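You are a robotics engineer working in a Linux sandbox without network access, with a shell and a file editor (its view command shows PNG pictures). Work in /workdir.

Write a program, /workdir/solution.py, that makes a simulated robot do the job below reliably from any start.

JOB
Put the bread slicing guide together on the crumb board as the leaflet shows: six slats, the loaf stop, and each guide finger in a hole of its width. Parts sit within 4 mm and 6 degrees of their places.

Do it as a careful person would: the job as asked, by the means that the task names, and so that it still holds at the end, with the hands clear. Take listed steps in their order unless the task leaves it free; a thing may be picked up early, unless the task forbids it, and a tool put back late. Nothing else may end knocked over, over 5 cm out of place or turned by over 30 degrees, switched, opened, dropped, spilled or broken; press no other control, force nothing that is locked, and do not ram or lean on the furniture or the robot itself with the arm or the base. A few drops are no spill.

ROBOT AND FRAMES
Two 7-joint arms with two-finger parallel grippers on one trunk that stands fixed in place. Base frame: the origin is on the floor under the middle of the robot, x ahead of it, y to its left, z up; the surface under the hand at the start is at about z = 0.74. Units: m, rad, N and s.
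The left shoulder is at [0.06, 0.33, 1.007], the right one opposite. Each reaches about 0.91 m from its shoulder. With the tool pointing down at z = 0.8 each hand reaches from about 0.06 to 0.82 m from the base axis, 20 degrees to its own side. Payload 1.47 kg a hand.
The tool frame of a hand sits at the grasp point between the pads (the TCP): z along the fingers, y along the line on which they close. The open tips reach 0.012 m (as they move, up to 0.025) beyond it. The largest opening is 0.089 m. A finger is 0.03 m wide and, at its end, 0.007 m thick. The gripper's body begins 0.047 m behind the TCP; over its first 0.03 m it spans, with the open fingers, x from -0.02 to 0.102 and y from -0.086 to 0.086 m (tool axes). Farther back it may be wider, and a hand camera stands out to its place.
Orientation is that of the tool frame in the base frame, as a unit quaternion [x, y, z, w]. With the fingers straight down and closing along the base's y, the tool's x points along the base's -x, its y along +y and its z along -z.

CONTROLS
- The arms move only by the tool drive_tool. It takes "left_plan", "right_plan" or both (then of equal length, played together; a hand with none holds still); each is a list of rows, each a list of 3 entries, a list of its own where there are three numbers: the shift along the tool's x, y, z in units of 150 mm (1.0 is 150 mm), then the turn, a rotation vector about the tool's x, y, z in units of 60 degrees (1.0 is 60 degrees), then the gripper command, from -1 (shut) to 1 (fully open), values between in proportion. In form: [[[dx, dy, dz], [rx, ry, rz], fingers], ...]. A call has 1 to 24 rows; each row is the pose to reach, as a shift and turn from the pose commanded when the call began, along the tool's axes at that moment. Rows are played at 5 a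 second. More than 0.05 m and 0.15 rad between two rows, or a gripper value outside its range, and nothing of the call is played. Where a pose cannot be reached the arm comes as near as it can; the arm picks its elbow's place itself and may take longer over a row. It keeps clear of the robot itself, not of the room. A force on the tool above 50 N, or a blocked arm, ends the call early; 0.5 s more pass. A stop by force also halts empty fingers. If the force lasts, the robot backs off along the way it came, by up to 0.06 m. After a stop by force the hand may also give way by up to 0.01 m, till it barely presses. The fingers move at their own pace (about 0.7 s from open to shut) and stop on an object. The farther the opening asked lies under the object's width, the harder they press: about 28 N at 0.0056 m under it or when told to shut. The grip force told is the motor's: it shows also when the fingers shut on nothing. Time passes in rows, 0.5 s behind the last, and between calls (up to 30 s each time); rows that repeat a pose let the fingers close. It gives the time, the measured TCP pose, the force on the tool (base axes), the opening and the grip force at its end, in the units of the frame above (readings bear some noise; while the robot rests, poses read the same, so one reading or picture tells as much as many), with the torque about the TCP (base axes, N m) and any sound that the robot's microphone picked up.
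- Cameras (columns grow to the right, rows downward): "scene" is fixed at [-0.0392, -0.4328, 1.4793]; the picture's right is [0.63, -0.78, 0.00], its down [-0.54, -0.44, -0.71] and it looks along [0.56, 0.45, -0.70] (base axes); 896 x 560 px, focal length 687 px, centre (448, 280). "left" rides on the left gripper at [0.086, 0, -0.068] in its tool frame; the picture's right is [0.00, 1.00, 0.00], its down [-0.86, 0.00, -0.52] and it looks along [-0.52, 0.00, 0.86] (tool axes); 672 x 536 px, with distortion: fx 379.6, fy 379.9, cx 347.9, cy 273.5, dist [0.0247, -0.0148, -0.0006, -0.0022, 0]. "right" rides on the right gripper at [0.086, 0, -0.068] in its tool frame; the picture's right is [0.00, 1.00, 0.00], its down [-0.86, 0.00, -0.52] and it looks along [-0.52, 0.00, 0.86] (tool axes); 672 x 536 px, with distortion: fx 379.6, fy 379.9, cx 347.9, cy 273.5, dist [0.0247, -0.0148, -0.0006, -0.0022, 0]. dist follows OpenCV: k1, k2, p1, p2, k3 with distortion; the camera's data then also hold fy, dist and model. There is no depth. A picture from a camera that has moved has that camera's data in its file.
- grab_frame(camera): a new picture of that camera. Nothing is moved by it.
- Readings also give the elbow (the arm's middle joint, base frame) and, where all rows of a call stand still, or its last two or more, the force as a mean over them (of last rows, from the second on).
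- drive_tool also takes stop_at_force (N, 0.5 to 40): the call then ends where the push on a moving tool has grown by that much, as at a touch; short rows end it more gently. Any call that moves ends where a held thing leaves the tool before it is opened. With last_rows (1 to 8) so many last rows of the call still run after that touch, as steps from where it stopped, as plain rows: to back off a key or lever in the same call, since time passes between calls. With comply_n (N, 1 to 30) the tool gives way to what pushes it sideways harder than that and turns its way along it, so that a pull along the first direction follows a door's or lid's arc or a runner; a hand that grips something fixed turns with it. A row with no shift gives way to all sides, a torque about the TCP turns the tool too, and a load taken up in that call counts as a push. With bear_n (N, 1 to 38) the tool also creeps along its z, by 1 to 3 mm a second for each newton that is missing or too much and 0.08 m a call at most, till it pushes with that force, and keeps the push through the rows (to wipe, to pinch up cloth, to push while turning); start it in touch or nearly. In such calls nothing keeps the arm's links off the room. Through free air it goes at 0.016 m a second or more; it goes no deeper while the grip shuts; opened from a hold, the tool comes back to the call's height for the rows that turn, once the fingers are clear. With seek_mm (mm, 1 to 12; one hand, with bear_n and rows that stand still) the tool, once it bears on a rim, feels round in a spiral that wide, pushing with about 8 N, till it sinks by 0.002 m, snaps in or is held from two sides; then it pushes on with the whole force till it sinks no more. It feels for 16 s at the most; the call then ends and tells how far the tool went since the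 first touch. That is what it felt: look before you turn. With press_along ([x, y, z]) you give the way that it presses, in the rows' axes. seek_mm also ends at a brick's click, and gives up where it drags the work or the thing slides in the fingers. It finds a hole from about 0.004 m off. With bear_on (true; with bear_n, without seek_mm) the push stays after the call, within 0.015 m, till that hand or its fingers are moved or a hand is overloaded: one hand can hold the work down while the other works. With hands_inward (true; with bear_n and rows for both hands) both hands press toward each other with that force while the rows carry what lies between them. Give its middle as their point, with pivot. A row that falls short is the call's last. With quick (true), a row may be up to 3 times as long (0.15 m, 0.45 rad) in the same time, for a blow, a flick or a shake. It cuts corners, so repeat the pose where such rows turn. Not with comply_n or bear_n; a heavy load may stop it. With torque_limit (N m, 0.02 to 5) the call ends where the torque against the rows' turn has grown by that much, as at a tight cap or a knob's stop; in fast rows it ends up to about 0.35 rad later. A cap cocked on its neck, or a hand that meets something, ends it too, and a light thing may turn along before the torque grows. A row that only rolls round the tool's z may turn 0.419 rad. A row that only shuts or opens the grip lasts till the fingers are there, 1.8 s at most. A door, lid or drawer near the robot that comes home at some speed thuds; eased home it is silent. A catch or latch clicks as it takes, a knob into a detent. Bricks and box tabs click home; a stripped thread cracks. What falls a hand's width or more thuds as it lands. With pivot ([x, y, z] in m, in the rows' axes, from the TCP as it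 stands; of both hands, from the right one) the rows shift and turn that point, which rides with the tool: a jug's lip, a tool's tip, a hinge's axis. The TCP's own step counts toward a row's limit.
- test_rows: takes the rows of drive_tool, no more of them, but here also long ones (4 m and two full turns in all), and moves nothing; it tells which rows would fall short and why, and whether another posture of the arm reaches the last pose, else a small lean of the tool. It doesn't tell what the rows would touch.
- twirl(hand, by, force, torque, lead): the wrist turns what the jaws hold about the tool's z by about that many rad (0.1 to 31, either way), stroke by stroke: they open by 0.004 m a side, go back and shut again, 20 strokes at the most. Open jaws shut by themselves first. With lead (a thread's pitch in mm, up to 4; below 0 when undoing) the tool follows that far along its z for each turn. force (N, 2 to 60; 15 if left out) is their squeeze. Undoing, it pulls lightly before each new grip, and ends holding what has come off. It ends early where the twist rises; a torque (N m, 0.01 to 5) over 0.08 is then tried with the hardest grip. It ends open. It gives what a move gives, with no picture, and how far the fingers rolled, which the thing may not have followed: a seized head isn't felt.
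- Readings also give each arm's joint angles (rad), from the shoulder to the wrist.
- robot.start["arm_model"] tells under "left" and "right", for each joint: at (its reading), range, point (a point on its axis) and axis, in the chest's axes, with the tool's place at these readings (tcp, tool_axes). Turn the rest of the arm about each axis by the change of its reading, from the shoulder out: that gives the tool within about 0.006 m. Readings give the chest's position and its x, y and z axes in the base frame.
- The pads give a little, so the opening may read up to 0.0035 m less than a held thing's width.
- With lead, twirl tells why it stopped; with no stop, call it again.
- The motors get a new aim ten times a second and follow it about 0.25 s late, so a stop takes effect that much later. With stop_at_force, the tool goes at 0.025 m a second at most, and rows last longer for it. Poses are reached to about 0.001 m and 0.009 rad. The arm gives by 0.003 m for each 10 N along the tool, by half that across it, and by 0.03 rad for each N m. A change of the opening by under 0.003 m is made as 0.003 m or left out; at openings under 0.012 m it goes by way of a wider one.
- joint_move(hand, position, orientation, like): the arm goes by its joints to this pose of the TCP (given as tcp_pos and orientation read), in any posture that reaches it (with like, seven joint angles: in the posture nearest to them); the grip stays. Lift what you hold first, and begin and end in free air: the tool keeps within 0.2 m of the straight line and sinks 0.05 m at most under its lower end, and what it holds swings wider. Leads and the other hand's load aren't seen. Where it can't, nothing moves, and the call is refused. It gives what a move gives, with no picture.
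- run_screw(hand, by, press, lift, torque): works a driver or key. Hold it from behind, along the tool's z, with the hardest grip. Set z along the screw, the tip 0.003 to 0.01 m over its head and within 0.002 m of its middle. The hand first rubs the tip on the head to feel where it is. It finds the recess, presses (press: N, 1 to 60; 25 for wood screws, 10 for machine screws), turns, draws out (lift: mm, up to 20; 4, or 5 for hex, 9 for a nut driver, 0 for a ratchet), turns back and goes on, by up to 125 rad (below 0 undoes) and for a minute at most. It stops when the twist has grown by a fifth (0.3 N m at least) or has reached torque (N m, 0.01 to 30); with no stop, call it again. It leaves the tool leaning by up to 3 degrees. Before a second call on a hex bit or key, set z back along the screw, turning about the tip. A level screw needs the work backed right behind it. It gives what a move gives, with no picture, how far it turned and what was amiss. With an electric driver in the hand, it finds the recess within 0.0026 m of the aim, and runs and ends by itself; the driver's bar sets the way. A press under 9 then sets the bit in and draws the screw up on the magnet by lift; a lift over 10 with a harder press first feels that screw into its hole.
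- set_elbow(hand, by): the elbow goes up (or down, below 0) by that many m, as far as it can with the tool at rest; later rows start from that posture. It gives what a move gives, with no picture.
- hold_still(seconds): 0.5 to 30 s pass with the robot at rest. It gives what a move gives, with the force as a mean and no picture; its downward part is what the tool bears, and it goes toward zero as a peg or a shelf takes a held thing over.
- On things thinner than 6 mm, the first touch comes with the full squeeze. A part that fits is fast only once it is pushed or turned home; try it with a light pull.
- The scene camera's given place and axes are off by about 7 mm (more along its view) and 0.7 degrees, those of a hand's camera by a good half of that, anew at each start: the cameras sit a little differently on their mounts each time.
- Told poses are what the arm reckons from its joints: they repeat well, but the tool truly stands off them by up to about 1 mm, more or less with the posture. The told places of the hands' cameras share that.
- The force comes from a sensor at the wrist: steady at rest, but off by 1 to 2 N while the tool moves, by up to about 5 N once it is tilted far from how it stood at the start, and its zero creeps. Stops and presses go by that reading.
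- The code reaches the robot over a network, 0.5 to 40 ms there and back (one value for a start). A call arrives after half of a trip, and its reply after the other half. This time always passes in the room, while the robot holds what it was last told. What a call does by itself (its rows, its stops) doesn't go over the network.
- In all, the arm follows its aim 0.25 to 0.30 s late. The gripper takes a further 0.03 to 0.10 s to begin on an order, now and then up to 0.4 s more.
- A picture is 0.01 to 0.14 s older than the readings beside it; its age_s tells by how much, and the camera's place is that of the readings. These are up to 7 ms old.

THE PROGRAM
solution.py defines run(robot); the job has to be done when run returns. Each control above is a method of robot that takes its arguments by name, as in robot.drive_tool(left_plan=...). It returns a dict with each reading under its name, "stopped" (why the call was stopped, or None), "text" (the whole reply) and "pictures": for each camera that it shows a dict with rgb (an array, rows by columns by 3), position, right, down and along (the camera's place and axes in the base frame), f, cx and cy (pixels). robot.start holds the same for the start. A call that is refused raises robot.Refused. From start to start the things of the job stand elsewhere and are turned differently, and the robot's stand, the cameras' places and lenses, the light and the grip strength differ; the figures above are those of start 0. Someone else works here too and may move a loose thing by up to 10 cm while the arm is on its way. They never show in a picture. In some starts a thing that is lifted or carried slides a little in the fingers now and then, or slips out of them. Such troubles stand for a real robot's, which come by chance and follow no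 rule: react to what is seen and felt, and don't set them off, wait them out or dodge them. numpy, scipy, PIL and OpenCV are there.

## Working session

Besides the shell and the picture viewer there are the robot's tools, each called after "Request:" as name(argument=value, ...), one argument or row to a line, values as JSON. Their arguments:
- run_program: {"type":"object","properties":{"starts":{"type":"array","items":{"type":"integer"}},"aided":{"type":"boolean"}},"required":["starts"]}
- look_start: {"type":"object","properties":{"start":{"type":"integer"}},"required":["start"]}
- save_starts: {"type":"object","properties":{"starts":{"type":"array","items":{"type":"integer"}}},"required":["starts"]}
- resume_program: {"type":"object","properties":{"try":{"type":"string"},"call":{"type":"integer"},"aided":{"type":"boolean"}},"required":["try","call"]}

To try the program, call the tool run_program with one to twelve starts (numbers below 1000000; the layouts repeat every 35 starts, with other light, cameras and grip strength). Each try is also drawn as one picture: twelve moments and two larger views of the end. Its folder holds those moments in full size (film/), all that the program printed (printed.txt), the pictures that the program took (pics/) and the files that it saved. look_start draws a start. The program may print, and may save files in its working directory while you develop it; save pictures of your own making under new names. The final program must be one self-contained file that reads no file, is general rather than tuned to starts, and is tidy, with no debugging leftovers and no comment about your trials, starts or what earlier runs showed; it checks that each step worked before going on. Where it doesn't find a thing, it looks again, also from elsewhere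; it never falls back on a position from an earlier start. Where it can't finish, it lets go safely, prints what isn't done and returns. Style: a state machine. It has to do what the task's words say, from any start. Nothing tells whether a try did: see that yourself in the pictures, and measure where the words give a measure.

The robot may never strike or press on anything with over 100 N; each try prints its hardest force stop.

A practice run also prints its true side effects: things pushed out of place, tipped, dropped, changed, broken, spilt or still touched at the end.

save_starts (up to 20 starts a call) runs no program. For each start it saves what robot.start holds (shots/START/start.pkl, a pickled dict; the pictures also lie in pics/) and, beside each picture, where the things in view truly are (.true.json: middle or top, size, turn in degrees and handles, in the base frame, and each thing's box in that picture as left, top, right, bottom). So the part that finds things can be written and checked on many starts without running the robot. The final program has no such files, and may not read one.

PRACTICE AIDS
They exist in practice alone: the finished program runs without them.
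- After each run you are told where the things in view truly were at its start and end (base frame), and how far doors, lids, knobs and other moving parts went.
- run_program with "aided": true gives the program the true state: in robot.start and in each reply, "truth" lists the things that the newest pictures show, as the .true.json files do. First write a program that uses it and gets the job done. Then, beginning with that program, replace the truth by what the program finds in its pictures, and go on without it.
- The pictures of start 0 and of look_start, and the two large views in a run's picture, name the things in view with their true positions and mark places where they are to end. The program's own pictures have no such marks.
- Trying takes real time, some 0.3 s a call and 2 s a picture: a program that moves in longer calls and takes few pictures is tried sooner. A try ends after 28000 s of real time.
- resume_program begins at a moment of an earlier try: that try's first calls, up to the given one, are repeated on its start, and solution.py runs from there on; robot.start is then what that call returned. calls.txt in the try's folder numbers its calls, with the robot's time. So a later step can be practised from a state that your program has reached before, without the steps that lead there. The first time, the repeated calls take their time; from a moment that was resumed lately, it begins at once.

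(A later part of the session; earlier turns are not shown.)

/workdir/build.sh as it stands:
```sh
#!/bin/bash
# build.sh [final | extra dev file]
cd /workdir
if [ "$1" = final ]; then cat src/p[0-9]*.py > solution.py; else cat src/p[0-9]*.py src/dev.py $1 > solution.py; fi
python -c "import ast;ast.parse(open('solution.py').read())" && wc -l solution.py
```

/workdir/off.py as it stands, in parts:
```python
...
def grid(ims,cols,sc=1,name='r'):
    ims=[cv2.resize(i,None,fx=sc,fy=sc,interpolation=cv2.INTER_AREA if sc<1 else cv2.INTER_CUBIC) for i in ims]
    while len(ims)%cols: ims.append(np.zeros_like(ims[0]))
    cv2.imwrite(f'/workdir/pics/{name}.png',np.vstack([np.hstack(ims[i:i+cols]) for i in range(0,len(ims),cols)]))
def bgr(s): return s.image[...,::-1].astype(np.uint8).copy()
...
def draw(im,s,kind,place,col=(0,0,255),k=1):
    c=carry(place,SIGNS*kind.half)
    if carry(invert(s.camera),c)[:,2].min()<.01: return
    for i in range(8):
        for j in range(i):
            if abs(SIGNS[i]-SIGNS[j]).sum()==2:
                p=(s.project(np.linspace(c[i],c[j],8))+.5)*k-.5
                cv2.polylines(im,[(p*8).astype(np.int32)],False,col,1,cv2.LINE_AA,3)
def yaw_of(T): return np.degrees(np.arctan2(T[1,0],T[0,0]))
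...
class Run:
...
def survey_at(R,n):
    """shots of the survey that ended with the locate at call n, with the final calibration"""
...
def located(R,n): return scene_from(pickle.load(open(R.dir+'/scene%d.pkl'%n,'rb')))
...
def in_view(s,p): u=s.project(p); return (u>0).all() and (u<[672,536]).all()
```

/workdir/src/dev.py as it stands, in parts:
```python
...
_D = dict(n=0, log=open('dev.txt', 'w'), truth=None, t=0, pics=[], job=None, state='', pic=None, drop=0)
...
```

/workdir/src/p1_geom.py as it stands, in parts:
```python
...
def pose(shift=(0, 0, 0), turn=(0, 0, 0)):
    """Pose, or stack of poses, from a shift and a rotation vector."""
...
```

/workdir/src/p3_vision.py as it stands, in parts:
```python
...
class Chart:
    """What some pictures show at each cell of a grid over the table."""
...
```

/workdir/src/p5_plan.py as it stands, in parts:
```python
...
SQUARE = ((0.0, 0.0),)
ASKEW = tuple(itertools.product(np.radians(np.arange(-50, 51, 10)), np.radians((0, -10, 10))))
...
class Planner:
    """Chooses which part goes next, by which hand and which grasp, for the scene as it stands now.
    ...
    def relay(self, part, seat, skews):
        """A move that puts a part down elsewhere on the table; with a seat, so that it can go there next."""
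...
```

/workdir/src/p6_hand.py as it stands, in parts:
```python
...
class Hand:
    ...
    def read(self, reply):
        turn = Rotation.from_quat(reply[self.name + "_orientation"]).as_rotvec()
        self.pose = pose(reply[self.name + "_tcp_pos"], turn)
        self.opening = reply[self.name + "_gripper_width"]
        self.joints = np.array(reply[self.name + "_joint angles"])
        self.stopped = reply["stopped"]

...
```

View /workdir/runs/015_start11/film.png

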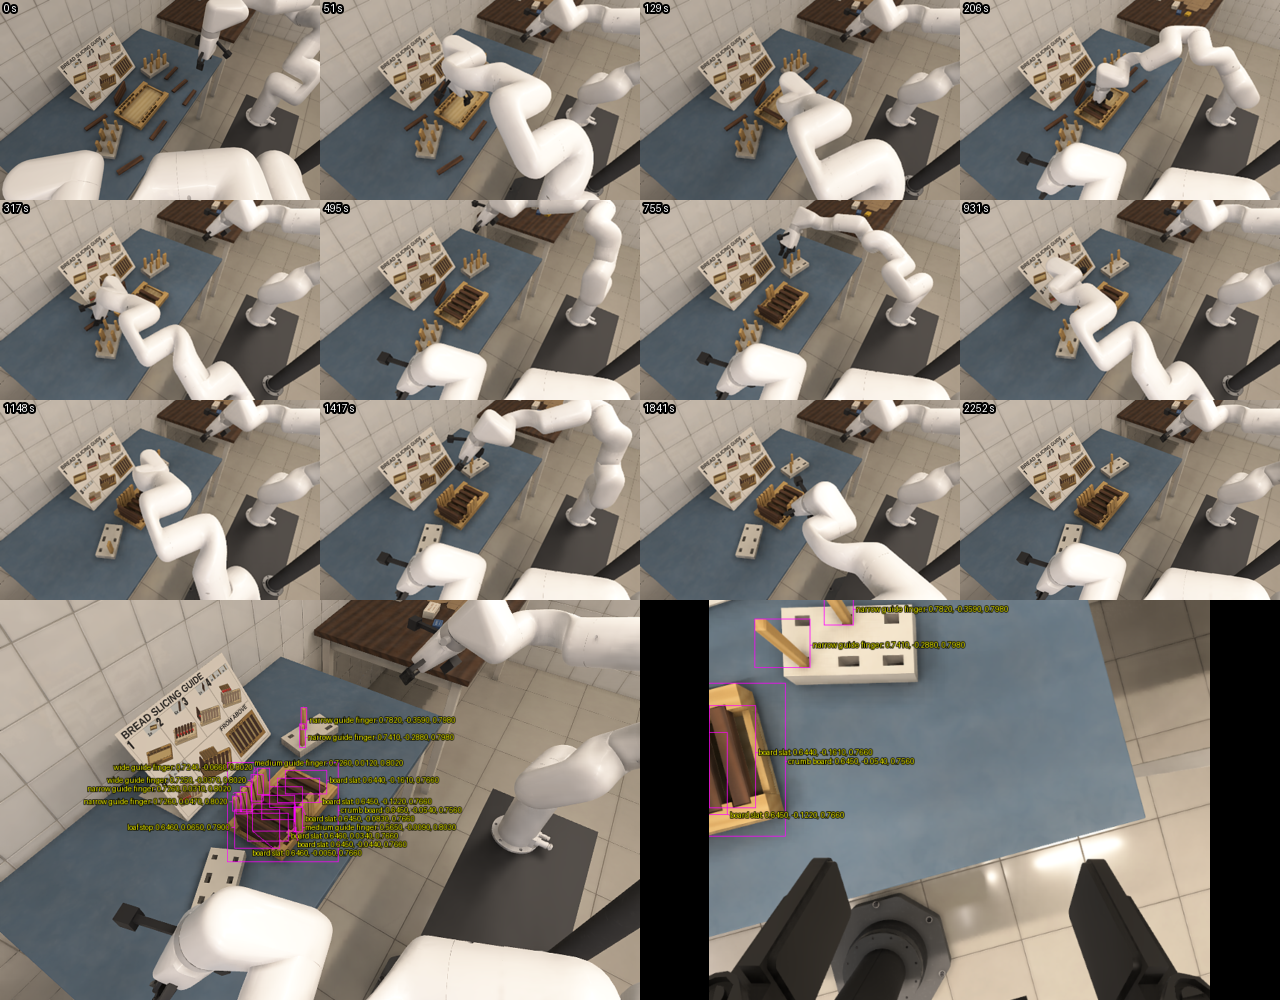

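```bash
cd /workdir && cat off.py && cat ed.py && cat mock.py | head -150 && grep -n "choose" runs/015_start11/dev.txt | cut -c1-250 | head -30
```

```text
# offline harness (dev only)
import pickle,glob,json,sys,time
for _f in sorted(glob.glob('/workdir/src/p[0-9]*.py')): exec(compile(open(_f).read(),_f,'exec'))
np.set_printoptions(precision=4,suppress=True,linewidth=170)
class FakeRobot:
    class Refused(Exception): pass
    def __init__(s,n): s.start=pickle.load(open(f'/workdir/shots/{n%35}/start.pkl','rb'))
def load_survey(run):
    n=int(run.split('start')[-1]); r=FakeRobot(n)
    hands=[Hand(r,'left',1),Hand(r,'right',-1)]; shots=[]
    for name,op,P,*rest in pickle.load(open(f'/workdir/runs/{run}/survey.pkl','rb')):
        h=hands[name=='right']; h.opening=op; shots.append(Shot(h,P,jaw_boxes(op).grown(.0012)))
    return n,hands,shots
def truth(n):
    th={}
    for c in ['scene','left','right']:
        for t in json.load(open(f'/workdir/shots/{n%35}/pics/000_{c}.true.json'))['things']: th[(t['name'],tuple(t['centre']))]=t
    return list(th.values())
PAL=np.array([(0,0,0),(200,120,60),(30,40,130),(60,200,240),(255,255,255),(80,80,80),(255,0,255)],np.uint8)
def grid(ims,cols,sc=1,name='r'):
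    ims=[cv2.resize(i,None,fx=sc,fy=sc,interpolation=cv2.INTER_AREA if sc<1 else cv2.INTER_CUBIC) for i in ims]
    while len(ims)%cols: ims.append(np.zeros_like(ims[0]))
    cv2.imwrite(f'/workdir/pics/{name}.png',np.vstack([np.hstack(ims[i:i+cols]) for i in range(0,len(ims),cols)]))
def bgr(s): return s.image[...,::-1].astype(np.uint8).copy()
SIGNS=np.array(list(itertools.product((-1,1),repeat=3)))
def draw(im,s,kind,place,col=(0,0,255),k=1):
    c=carry(place,SIGNS*kind.half)
    if carry(invert(s.camera),c)[:,2].min()<.01: return
    for i in range(8):
        for j in range(i):
            if abs(SIGNS[i]-SIGNS[j]).sum()==2:
                p=(s.project(np.linspace(c[i],c[j],8))+.5)*k-.5
                cv2.polylines(im,[(p*8).astype(np.int32)],False,col,1,cv2.LINE_AA,3)
def yaw_of(T): return np.degrees(np.arctan2(T[1,0],T[0,0]))
NONE=Boxes(np.zeros((0,4,4)),np.zeros((0,3)),np.zeros(0,int))
RUNS=['006_start1','006_start3']+[f'007_start{n}' for n in (5,6,11,14,16,19,26,29,33,23)]
def load_cal(run):
    n,hands,shots=load_survey(run); B,E=pickle.load(open('/workdir/cals.pkl','rb'))[run]
    for h,e in zip(hands,E): h.mount_error=e
    return n,hands,shots,B
def show_edges(s,kind,place,blockers=None,reach=2,k=4,W=640,H=480,centre=None):
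    im=cv2.resize(bgr(s),None,fx=k,fy=k,interpolation=cv2.INTER_CUBIC)
    pts,pix,nrm,found,_=s.find_edges(kind,place,NONE if blockers is None else blockers,reach)
    for p,q,n,f in zip(s.project(carry(place,pts)),pix,nrm,found):
        a=tuple(((p+.5)*k).astype(int)); b=tuple(((q+.5)*k).astype(int))
        if f: cv2.line(im,a,b,(0,255,255)); cv2.circle(im,b,2,(0,255,0) if abs(dot(p-q,n))<1.2 else (0,255,255),-1)
        cv2.circle(im,a,1,(0,0,255) if f else (255,0,255),-1 if f else 2)
    u,v=np.clip(s.project(place[:3,3] if centre is None else centre),0,[671,535]); u,v=int(u*k),int(v*k)
    return np.pad(im,((H//2,H//2),(W//2,W//2),(0,0)))[v:v+H,u:u+W]
KN={'board slat':SLAT,'loaf stop':STOP,'narrow guide finger':NARROW,'medium guide finger':MEDIUM,'wide guide finger':WIDE,'crumb board':BOARD}
def true_scene(n):
    r=FakeRobot(n); hands=[Hand(r,'left',1),Hand(r,'right',-1)]; hands[0].partner,hands[1].partner=hands[::-1]; sc=Scene(); T=truth(n)
    P=lambda t:pose(t['centre'],UP*np.radians(t['yaw']))
    sc.board.pose=[P(t) for t in T if t['name']=='crumb board'][0]
    sc.parts=[Thing(KN[t['name']],P(t)) for t in T if t['name'] in('board slat','loaf stop')]
    L=[t for t in T if 'narrow' in t['name'] and t['centre'][1]>0.05]; R=[t for t in T if 'finger' in t['name'] and t['centre'][1]<0.05]
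    a=np.radians(L[0]['yaw']); c=np.mean([t['centre'] for t in L],0)-.06*np.array([np.cos(a),np.sin(a),0]); d=np.mean([t['centre'] for t in R],0)
    for c,a,kinds in((c,a,(WIDE,MEDIUM,MEDIUM,WIDE,NARROW,NARROW)),(d,np.radians(R[0]['yaw']),(NARROW,MEDIUM,WIDE,NARROW,WIDE,MEDIUM))):
        rack=Thing(RACK,pose([c[0],c[1],.754],UP*a)); sc.racks.append(rack)
        for (x,y),k in zip(RACK_HOLES,kinds):
            s=Seat(rack,k,pose((x,y,RACK_FLOOR))); sc.holes.append(s); sc.parts.append(Thing(k,s.pose,s))
    foot=pickle.load(open('/workdir/leaflets.pkl','rb')).get(n)
    if foot is None:
        front=max(carry(p.pose,p.kind.corners)[:,0].max() for p in sc.parts+sc.racks+[sc.board] if abs(p.position[1])<.27)
        foot=pose((front+.115,0,.743))
    sc.fixtures=[Thing(LEAFLET_FOOT,foot),Thing(LEAFLET,foot@LEAFLET_ON_FOOT)]
    sc.chart=Chart.__new__(Chart); sc.chart.grid=np.stack(np.meshgrid(Chart.XS,Chart.YS,TABLE_Z,indexing='ij'),-1)[:,:,0]
    x0=min(carry(p.pose,p.kind.corners)[:,0].min() for p in sc.parts+[sc.board])-.02; g=sc.chart.grid
    sc.chart.table=((g[...,0]>x0)&(g[...,0]<x0+.72)&(abs(g[...,1])<.6)).astype(np.float32)
    return sc,hands

ALLK={k.name:k for k in (SLAT,STOP,NARROW,MEDIUM,WIDE,BOARD,RACK,LEAFLET,LEAFLET_FOOT)}
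class Run:
    def __init__(s,run):
        s.dir=f'/workdir/runs/{run}'; s.n=int(run.split('start')[-1].split('_')[0])
        s.P=pickle.load(open(s.dir+'/pics.pkl','rb'))
        s.files=sorted((f for f in glob.glob(s.dir+'/pics/*.png') if '/000_' not in f and 'scene' not in f),key=lambda f:int(f.split('/')[-1].split('_')[0]))[-len(s.P):]
        r=FakeRobot(s.n); s.hands=[Hand(r,'left',1),Hand(r,'right',-1)]
    def idx(s,n): return [i for i,p in enumerate(s.P) if p['n']==n][0]
    def between(s,a,b): return [s.shot(p['n']) for p in s.P if a<=p['n']<=b]
    def rec(s,n): return s.P[s.idx(n)]
    def shot(s,n):
        i=s.idx(n); p=s.P[i]; pic=json.load(open(s.files[i][:-3]+'json')); pic={k:np.array(v) if isinstance(v,list) else v for k,v in pic.items()}
        pic['rgb']=cv2.imread(s.files[i])[...,::-1]
        h=s.hands[p['hand']=='right']; h.told_mount=p['told_mount']; h.mount_error=p['mount_error']; h.opening=p['opening']; h.table_tint=p['tint']; h.table_light=p['light']
        return Shot(h,pic,Boxes(*p['hidden']))
    def scene(s,n):
        sc=Scene()
        for name,T,step in s.rec(n)['scene']:
            k=ALLK[name]
            if k is BOARD: sc.board.pose=T
            elif k is RACK: sc.racks.append(Thing(k,T))
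            elif k in PARTS:
                seat=min((q for q in sc.seats if q.kind is k),key=lambda q:length(q.pose[:3,3]-T[:3,3])) if step else None
                sc.parts.append(Thing(k,T,seat))
            else: sc.fixtures.append(Thing(k,T))
        return sc
def edges_full(s,kind,place,blockers=None,reach=2,k=1.5,im=None):
    if im is None: im=cv2.resize(bgr(s),None,fx=k,fy=k,interpolation=cv2.INTER_CUBIC)
    pts,pix,nrm,found,_=s.find_edges(kind,place,NONE if blockers is None else blockers,reach)
    for p,q,n,f in zip(s.project(carry(place,pts)),pix,nrm,found):
        a=tuple(((p+.5)*k).astype(int)); b=tuple(((q+.5)*k).astype(int))
        if f: cv2.line(im,a,b,(0,255,255)); cv2.circle(im,b,2,(0,255,0) if abs(dot(p-q,n))<1.2 else (0,255,255),-1)
        else: cv2.circle(im,a,2,(255,0,255),-1)
    return im
def survey_at(R,n):
    """shots of the survey that ended with the locate at call n, with the final calibration"""
    i=max(k for k,p in enumerate(R.P) if p['n']<=n); j=i
    while j>0 and R.P[j-1]['state'] in('survey','look_closely') and not (R.P[j]['state']=='survey' and R.P[j-1]['state']=='look_closely'): j-=1
    shots=[R.shot(p['n']) for p in R.P[j:i+1]]
    for h in R.hands:
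        c=[p for p in R.P[i+1:] if p['hand']==h.name and abs(p['mount_error']-np.eye(4)).max()>0]
        if c: h.mount_error=c[0]['mount_error']
    for s in shots: s.classify()
    return shots
def scene_from(snap):
    sc=Scene()
    for name,T,step in snap:
        k=ALLK[name]
        if k is BOARD: sc.board.pose=T
        elif k is RACK: sc.racks.append(Thing(k,T)); sc.holes+=[Seat(sc.racks[-1],NARROW,pose((x,y,RACK_FLOOR))) for x,y in RACK_HOLES]
        elif k in PARTS:
            seat=None
            if step is not None:
                seat=min((q for q in (sc.seats if step else sc.holes)),key=lambda q:length(q.pose[:3,3]-T[:3,3]))
                if not step: seat=Seat(seat.holder,k,seat.floor)
            sc.parts.append(Thing(k,T,seat))
        else: sc.fixtures.append(Thing(k,T))
    return sc
def located(R,n): return scene_from(pickle.load(open(R.dir+'/scene%d.pkl'%n,'rb')))
def crop(s,kind,place,blockers=None,reach=3,k=3,W=300,H=300):
    im=edges_full(s,kind,place,blockers,reach,k); u,v=((np.clip(s.project(place[:3,3]),0,[671,535])+.5)*k).astype(int)
    return np.pad(im,((H//2,H//2),(W//2,W//2),(0,0)))[v:v+H,u:u+W]
def in_view(s,p): u=s.project(p); return (u>0).all() and (u<[672,536]).all()
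def sub(p,a,b):
    s=open(p).read(); assert s.count(a)==1,(p,a,s.count(a)); open(p,'w').write(s.replace(a,b))
def between(p,a,b,new):
    s=open(p).read(); i=s.index(a); j=s.index(b,i) if b else len(s); open(p,'w').write(s[:i]+new+s[j:])
P1,P2,P3,P4,P5,P6,P7=sorted(__import__('glob').glob('/workdir/src/p[0-9]*.py')); DEV='/workdir/src/dev.py'
# kinematic smoke test of the state machine with stubbed perception and random faults: python mock.py START FAULT
import sys; exec(open('/workdir/off.py').read())
n=int(sys.argv[1]); F=float(sys.argv[2]); rng=np.random.default_rng(n)
TS,_=true_scene(n)
class R(FakeRobot):
    def __init__(s): super().__init__(n); s.st=dict(s.start); s.calls=0
    def put(s,h,T):
        s.st[h+'_tcp_pos']=T[:3,3]; s.st[h+'_orientation']=Rotation.from_matrix(T[:3,:3]).as_quat(); H=job.hands[h=='right']
        s.st[h+'_joint angles']=H.posture(T).joints(H.side); s.st['stopped']=None; s.calls+=1; return s.st
    def joint_move(s,hand,position,orientation,like): return s.put(hand,pose(position,Rotation.from_quat(orientation).as_rotvec()))
    def drive_tool(s,stop_at_force=None,**k):
        (h,rows),=k.items(); h=h[:-5]; H=job.hands[h=='right']; assert len(rows)<=24
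        P=pose([np.array(r[0])*.15 for r in rows],[np.array(r[1])*np.radians(60) for r in rows]); Q=np.concatenate([np.eye(4)[None],P]); d,a=difference(Q[:-1],Q[1:]); assert d.max()<.05 and a.max()<.15
        g=rows[-1][2]; w=(g+1)/2*MAX_OPENING
        if g==-1: w=job.move.width if H.opening>.005 and rng.random()>F/8 else 0
        s.st[h+'_gripper_width']=w; T=H.pose@P[-1]
        if stop_at_force==PUSH: T=shifted(T,UP*(.008 if rng.random()>F else .019))
        r=s.put(h,T)
        if rng.random()<F/20 or stop_at_force==PUSH: r['stopped']='fault'
        return r
class S:
    def __init__(s,h): s.tool=h.pose
    def classify(s): pass
Hand.look=lambda s,past_load=True:S(s)
measure=lambda kind,guess,*a,**k:Fit(guess,30 if rng.random()>F else 0,30)
Scene.shows=lambda *a:rng.random()>F/2
Chart=lambda shots:TS.chart
Scene.board_guesses=staticmethod(lambda c:[TS.board.pose])
calibration=lambda hands,g,s:(Fit(g,30,30),[np.eye(4)]*2)
def review(s,shots):
    if not s.racks: s.fixtures,s.racks,s.holes,s.parts,s.chart=TS.fixtures,TS.racks,TS.holes,TS.parts,TS.chart
    for k in s.missing():
        ax=rng.choice([0,1] if k in FINGERS else [0,2]); p=Thing(k,np.eye(4)); spots=s.chart.roomy_spots(.1)
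        while True:
            p.pose=pose(spots[rng.integers(len(spots))],UP*rng.random()*3)@k.resting(ax)[0]
            if s.boxes().gaps(p.pose,k.half)>.01 and p.position[0]<.72: break
        s.parts.append(p); print('   dropped',k.name,ax,p.position)
Scene.review=review
_c=Job.choose
def choose(s):
    t=time.time(); r=_c(s); m=s.move
    if r.__name__=='approach' and (not m.seat.step or time.time()-t>5): print('   move',m.hand.name,m.part.kind.name,m.seat.step,m.seat.hold[1],'%.0fs'%(time.time()-t),flush=True)
    return r
Job.choose=choose
job=Job(R()); job.run(); print('calls',job.robot.calls)
6:[54 73s] choose (0.2) left slat [0.486, 0.266, 0.746] up[-0.0, -0.0, -1.0] -> step 2 [-88.0, 0.0, 2] lean 0 cost 0.48 open 44 grasp [ 0.    0.   22.42] skew 0
30:[84 125s] choose (0.2) left slat [0.477, 0.036, 0.746] up[-0.0, -0.0, -1.0] -> step 2 [-49.0, 0.0, 2] lean 10 cost 0.98 open 44 grasp [-0.   -4.33 24.64] skew 0
54:[116 170s] choose (0.2) right slat [0.441, -0.25, 0.746] up[-0.0, -0.0, 1.0] -> step 2 [-10.0, 0.0, 2] lean 10 cost 0.99 open 54 grasp [-0.   -4.33 24.64] skew 0
78:[146 210s] choose (0.1) right slat [0.64, -0.372, 0.746] up[-0.0, 0.0, 1.0] -> step 2 [29.0, 0.0, 2] lean 10 cost 0.99 open 44 grasp [-0.   -4.33 24.64] skew 0
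102:[176 251s] choose (0.1) right slat [0.536, -0.303, 0.746] up[0.0, 0.0, -1.0] -> step 2 [68.0, 0.0, 2] lean 10 cost 0.99 open 54 grasp [-0.   -4.33 24.64] skew 0
126:[209 298s] choose (0.3) left slat [0.789, 0.177, 0.746] up[-0.0, -0.0, 1.0] -> step 2 [107.0, 0.0, 2] lean 30 cost 2.47 open 44 grasp [-0.   -4.02 26.58] skew 20
142:[285 402s] choose (0.4) left slat [0.79, 0.178, 0.746] up[-0.0, -0.0, -1.0] -> step 2 [107.0, 0.0, 2] lean 20 cost 2.28 open 54 grasp [-0.   -8.52 26.05] skew 10
179:[326 464s] choose (0.0) 
184:[380 542s] choose (0.2) left loaf stop [0.787, -0.034, 0.78] up[-0.0, -0.0, -1.0] -> step 3 [-119.0, 0.0, 2] lean 50 cost 0.94 open 32 grasp [ -0.   -10.65  41.51] skew 0
208:[408 586s] choose (0.0) 
213:[462 659s] choose (0.6) right wide guide finger [0.714, -0.405, 0.798] up[0.0, -0.0, 1.0] -> step 4 [12.0, 80.0, 2] lean 10 cost 0.41 open 32 grasp [ 4.33 -0.   53.64] skew 0
243:[494 704s] choose (0.2) right wide guide finger [0.727, -0.347, 0.798] up[-0.0, 0.0, 1.0] -> step 4 [-18.0, 80.0, 2] lean 20 cost 0.72 open 32 grasp [-5.48 -0.   55.05] skew 0
281:[529 744s] choose (0.2) right medium guide finger [0.796, -0.301, 0.798] up[-0.0, -0.0, 1.0] -> step 4 [-44.0, 80.0, 2] lean 40 cost 1.43 open 32 grasp [-3.98 -0.   62.23] skew 0
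300:[602 844s] choose (0.2) left medium guide finger [0.645, 0.289, 0.798] up[0.0, -0.0, 1.0] -> step 4 [-44.0, 80.0, 2] lean 20 cost 0.91 open 32 grasp [-18.52   0.    55.05] skew 0
324:[631 887s] choose (0.2) left medium guide finger [0.622, 0.211, 0.797] up[-0.0, 0.0, 1.0] -> step 4 [-66.0, 80.0, 2] lean 20 cost 0.82 open 32 grasp [-14.52   0.    55.05] skew 0
365:[677 949s] choose (1.6) left narrow guide finger [0.648, 0.158, 0.798] up[0.0, 0.0, 1.0] -> step 4 [-85.0, 80.0, 2] lean 20 cost 0.96 open 32 grasp [-16.52   0.    55.05] skew 0
395:[708 991s] choose (0.9) left narrow guide finger [0.698, 0.182, 0.798] up[-0.0, 0.0, 1.0] -> step 4 [-101.0, 80.0, 2] lean 10 cost 1.16 open 32 grasp [-16.33   0.    60.64] skew 0
421:[739 1037s] choose (0.0) 
426:[793 1110s] choose (0.3) left wide guide finger [0.672, 0.236, 0.798] up[-0.0, -0.0, 1.0] -> step 5 [-18.0, -80.0, 2] lean 0 cost 0.14 open 32 grasp [ 0.   -0.   51.42] skew 0
450:[822 1155s] choose (0.1) left wide guide finger [0.595, 0.265, 0.798] up[-0.0, -0.0, 1.0] -> step 5 [12.0, -80.0, 2] lean 0 cost 0.25 open 32 grasp [ 6.   -0.   51.42] skew 0
474:[854 1201s] choose (0.6) right medium guide finger [0.768, -0.418, 0.798] up[-0.0, -0.0, 1.0] -> step None [520.0, -40.0, 2] lean 10 cost 0.42 open 38 grasp [ 0.    4.34 53.72] skew 0
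496:[887 1243s] choose (0.2) left medium guide finger [0.52, -0.04, 0.792] up[0.0, 0.0, 1.0] -> step 5 [-44.0, -80.0, 2] lean 0 cost 0.39 open 32 grasp [-8.   -0.   51.42] skew 0
520:[917 1284s] choose RAISED Setback('no way was found to bring the next part to its seat')
526:[972 1370s] choose RAISED Setback('no way was found to bring the next part to its seat')
532:[1022 1460s] choose RAISED Setback('no way was found to bring the next part to its seat')
538:[1072 1549s] choose RAISED Setback('no way was found to bring the next part to its seat')
544:[1122 1637s] choose RAISED Setback('no way was found to bring the next part to its seat')
550:[1172 1724s] choose RAISED Setback('no way was found to bring the next part to its seat')
556:[1222 1808s] choose RAISED Setback('no way was found to bring the next part to its seat')
562:[1272 1898s] choose RAISED Setback('no way was found to bring the next part to its seat')
```

```bash
cd /workdir && ls runs/015_start11 | head -30; ls runs/015_start11/pics | wc -l; cat > t30.py <<'EOF'
exec(open('/workdir/off.py').read())
R=Run('015_start11')
for n in (602,793,972):
    sc=located(R,n); hands=R.hands; hands[0].partner,hands[1].partner=hands[::-1]
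    sc.chart=Chart(survey_at(R,n))
    part=[p for p in sc.parts if not p.seat][0]
    print(n,part.pose, 'foot',sc.fixtures[0].pose[:3,3],yaw_of(sc.fixtures[0].pose))
    pl=Planner(sc,hands)
    for skews in (SQUARE,ASKEW):
        t=time.time(); m=pl.relay(part,None,skews); print(len(skews),m and (m.hand.name,m.seat.hold[1],m.cost,m.opening),time.time()-t)
        for h in hands:
            for ax in (0,1,2):
                pk=pl.picks(h,part,(part.kind,ax,False),skews); print('  ',h.name,ax,len(pk.tools),(pk.rooms[np.isfinite(pk.rooms)]).max(initial=-1))
shots=survey_at(R,602); sc=located(R,602); part=[p for p in sc.parts if not p.seat][0]
ims=[]
for s in shots:
    if in_view(s,part.position):
        im=bgr(s); draw(im,s,part.kind,part.pose); ims.append(im)
grid(ims[:6],3,.7)
EOF
python t30.py
```

```text
calls.txt
dev.txt
film
film.png
pics
pics.pkl
printed.txt
scene1022.pkl
scene1072.pkl
scene1122.pkl
scene1172.pkl
scene1222.pkl
scene1272.pkl
scene1322.pkl
scene1372.pkl
scene1422.pkl
scene1472.pkl
scene285.pkl
scene380.pkl
scene462.pkl
scene54.pkl
scene602.pkl
scene793.pkl
scene972.pkl
solution.py
682
602 [[ 0.9998 -0.0002  0.018   0.7572]
 [ 0.018  -0.0002 -0.9998 -0.0577]
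 [ 0.0002  1.     -0.0002  0.7461]
 [ 0.      0.      0.      1.    ]] foot [ 0.97   -0.0783  0.74  ] 2.0
1 None 2.4279568195343018
   left 0 0 -1.0
   left 1 4 -0.013056695354829999
   left 2 28 -0.013056695354830221
   right 0 0 -1.0
   right 1 112 -0.003536466014091237
   right 2 312 -0.003447559185351348
33 None 8.963258266448975
   left 0 0 -1.0
   left 1 2042 -0.0047717506835413355
   left 2 6044 -0.005251976556947425
   right 0 0 -1.0
   right 1 6028 -0.0008017129470122938
   right 2 8152 -0.0022296361345869563
793 [[ 0.9999 -0.0001  0.0132  0.7572]
 [ 0.0132  0.0001 -0.9999 -0.0577]
 [ 0.0001  1.      0.0001  0.746 ]
 [ 0.      0.      0.      1.    ]] foot [ 0.97   -0.0783  0.74  ] 2.0
1 None 2.159736394882202
   left 0 0 -1.0
   left 1 0 -1.0
   left 2 4 -0.024590017746925
   right 0 0 -1.0
   right 1 122 -0.0037159770439098103
   right 2 352 -0.0036368581682437824
33 None 9.624700546264648
   left 0 0 -1.0
   left 1 2030 -0.02639768119849891
   left 2 6064 -0.024590017746925
   right 0 0 -1.0
   right 1 6042 -0.0011099697660600211
   right 2 8188 -0.0024215650196131797
972 [[-0.9999 -0.     -0.0162  0.7573]
 [-0.0162 -0.0002  0.9999 -0.0576]
 [-0.      1.      0.0002  0.746 ]
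 [ 0.      0.      0.      1.    ]] foot [ 0.97   -0.0783  0.74  ] 2.0
1 None 2.0865633487701416
   left 0 0 -1.0
   left 1 2 -0.03034470487428881
   left 2 14 -0.024567769895053347
   right 0 0 -1.0
   right 1 114 -0.0035309406505324775
   right 2 324 -0.003449346525677282
33 None 9.45852518081665
   left 0 0 -1.0
   left 1 2038 -0.026709880447345895
   left 2 6024 -0.024567769895053347
   right 0 0 -1.0
   right 1 6022 -0.0008585073773820928
   right 2 8162 -0.0022335900651406938
```

View /workdir/pics/r.png

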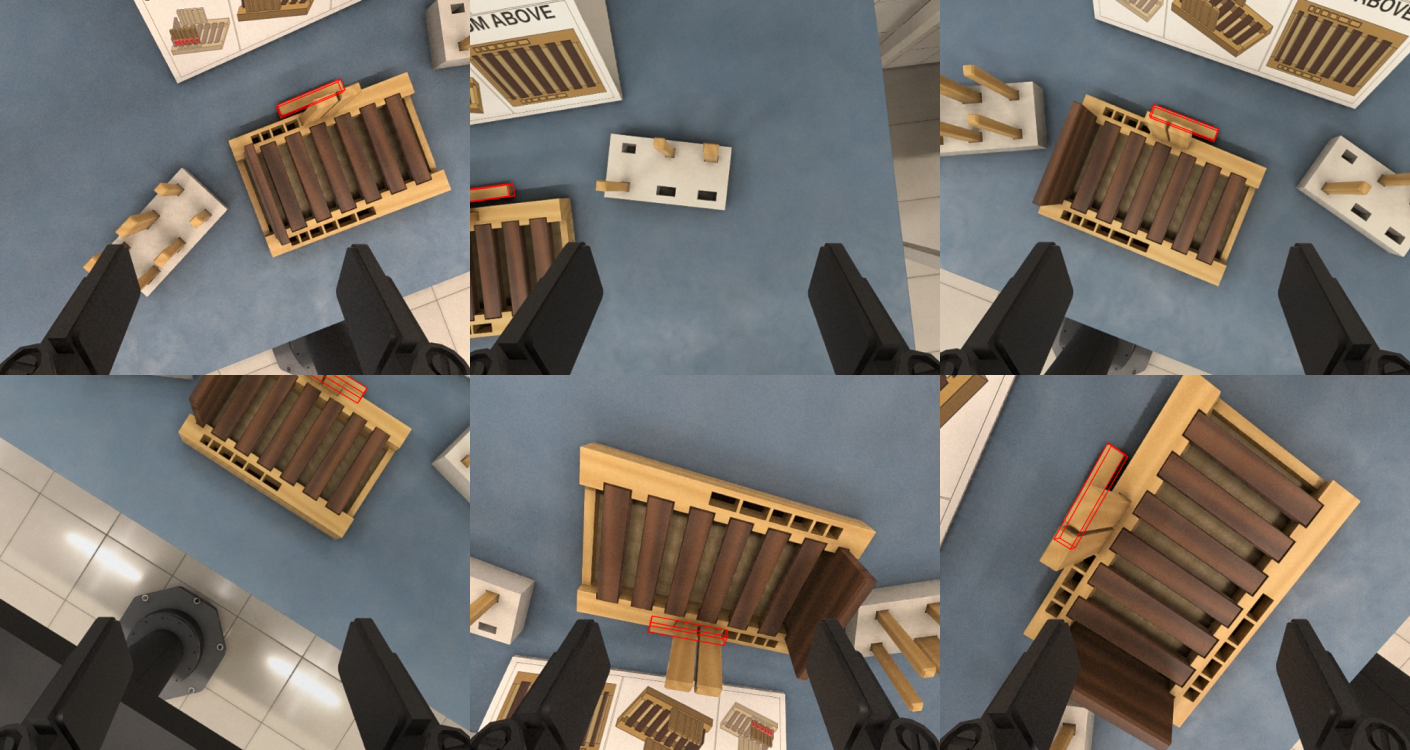

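```bash
cd /workdir && cat summ.py && cat > drop.py <<'EOF'
_D['drop'] = 0.13; _D['seed'] = 1
EOF
./build.sh drop.py; df -h /workdir | tail -1; du -sh runs
```

```text
import sys,glob,re
W=int(sys.argv[2]) if len(sys.argv)>2 else 170
for f in sorted(glob.glob(f'runs/{sys.argv[1]}*/dev.txt'),key=lambda f:int(re.search(r'start(\d+)',f).group(1))):
    L=open(f).read().split('\n'); print('==',f.split('/')[1],L[-2][:100]); nl=0
    for l in L:
        if re.search(r'\] locate \(',l):
            nl+=1; m=re.search(r'parts (\d+) open (\d+) suspects (.*) loose (.*)',l)
            if m.group(1)!='19' or m.group(4)!='[]' or m.group(3)!='[]': print('  ',l.split()[0],'locate',m.group(0)[:W])
        elif 'RAISED' in l and 'dev drop' not in l: print('  ',re.sub(r'stopped in row.*?hand\): |; the commanded.*|Setback|RAISED ','',l)[:W])
        elif 'MISMATCH' in l or 'Error' in l or 'step None' in l or 'put_down' in l: print('  ',l[:W])
1901 solution.py
/dev/vda        252G  3.3G   78G   4% /
1.7G	runs
```

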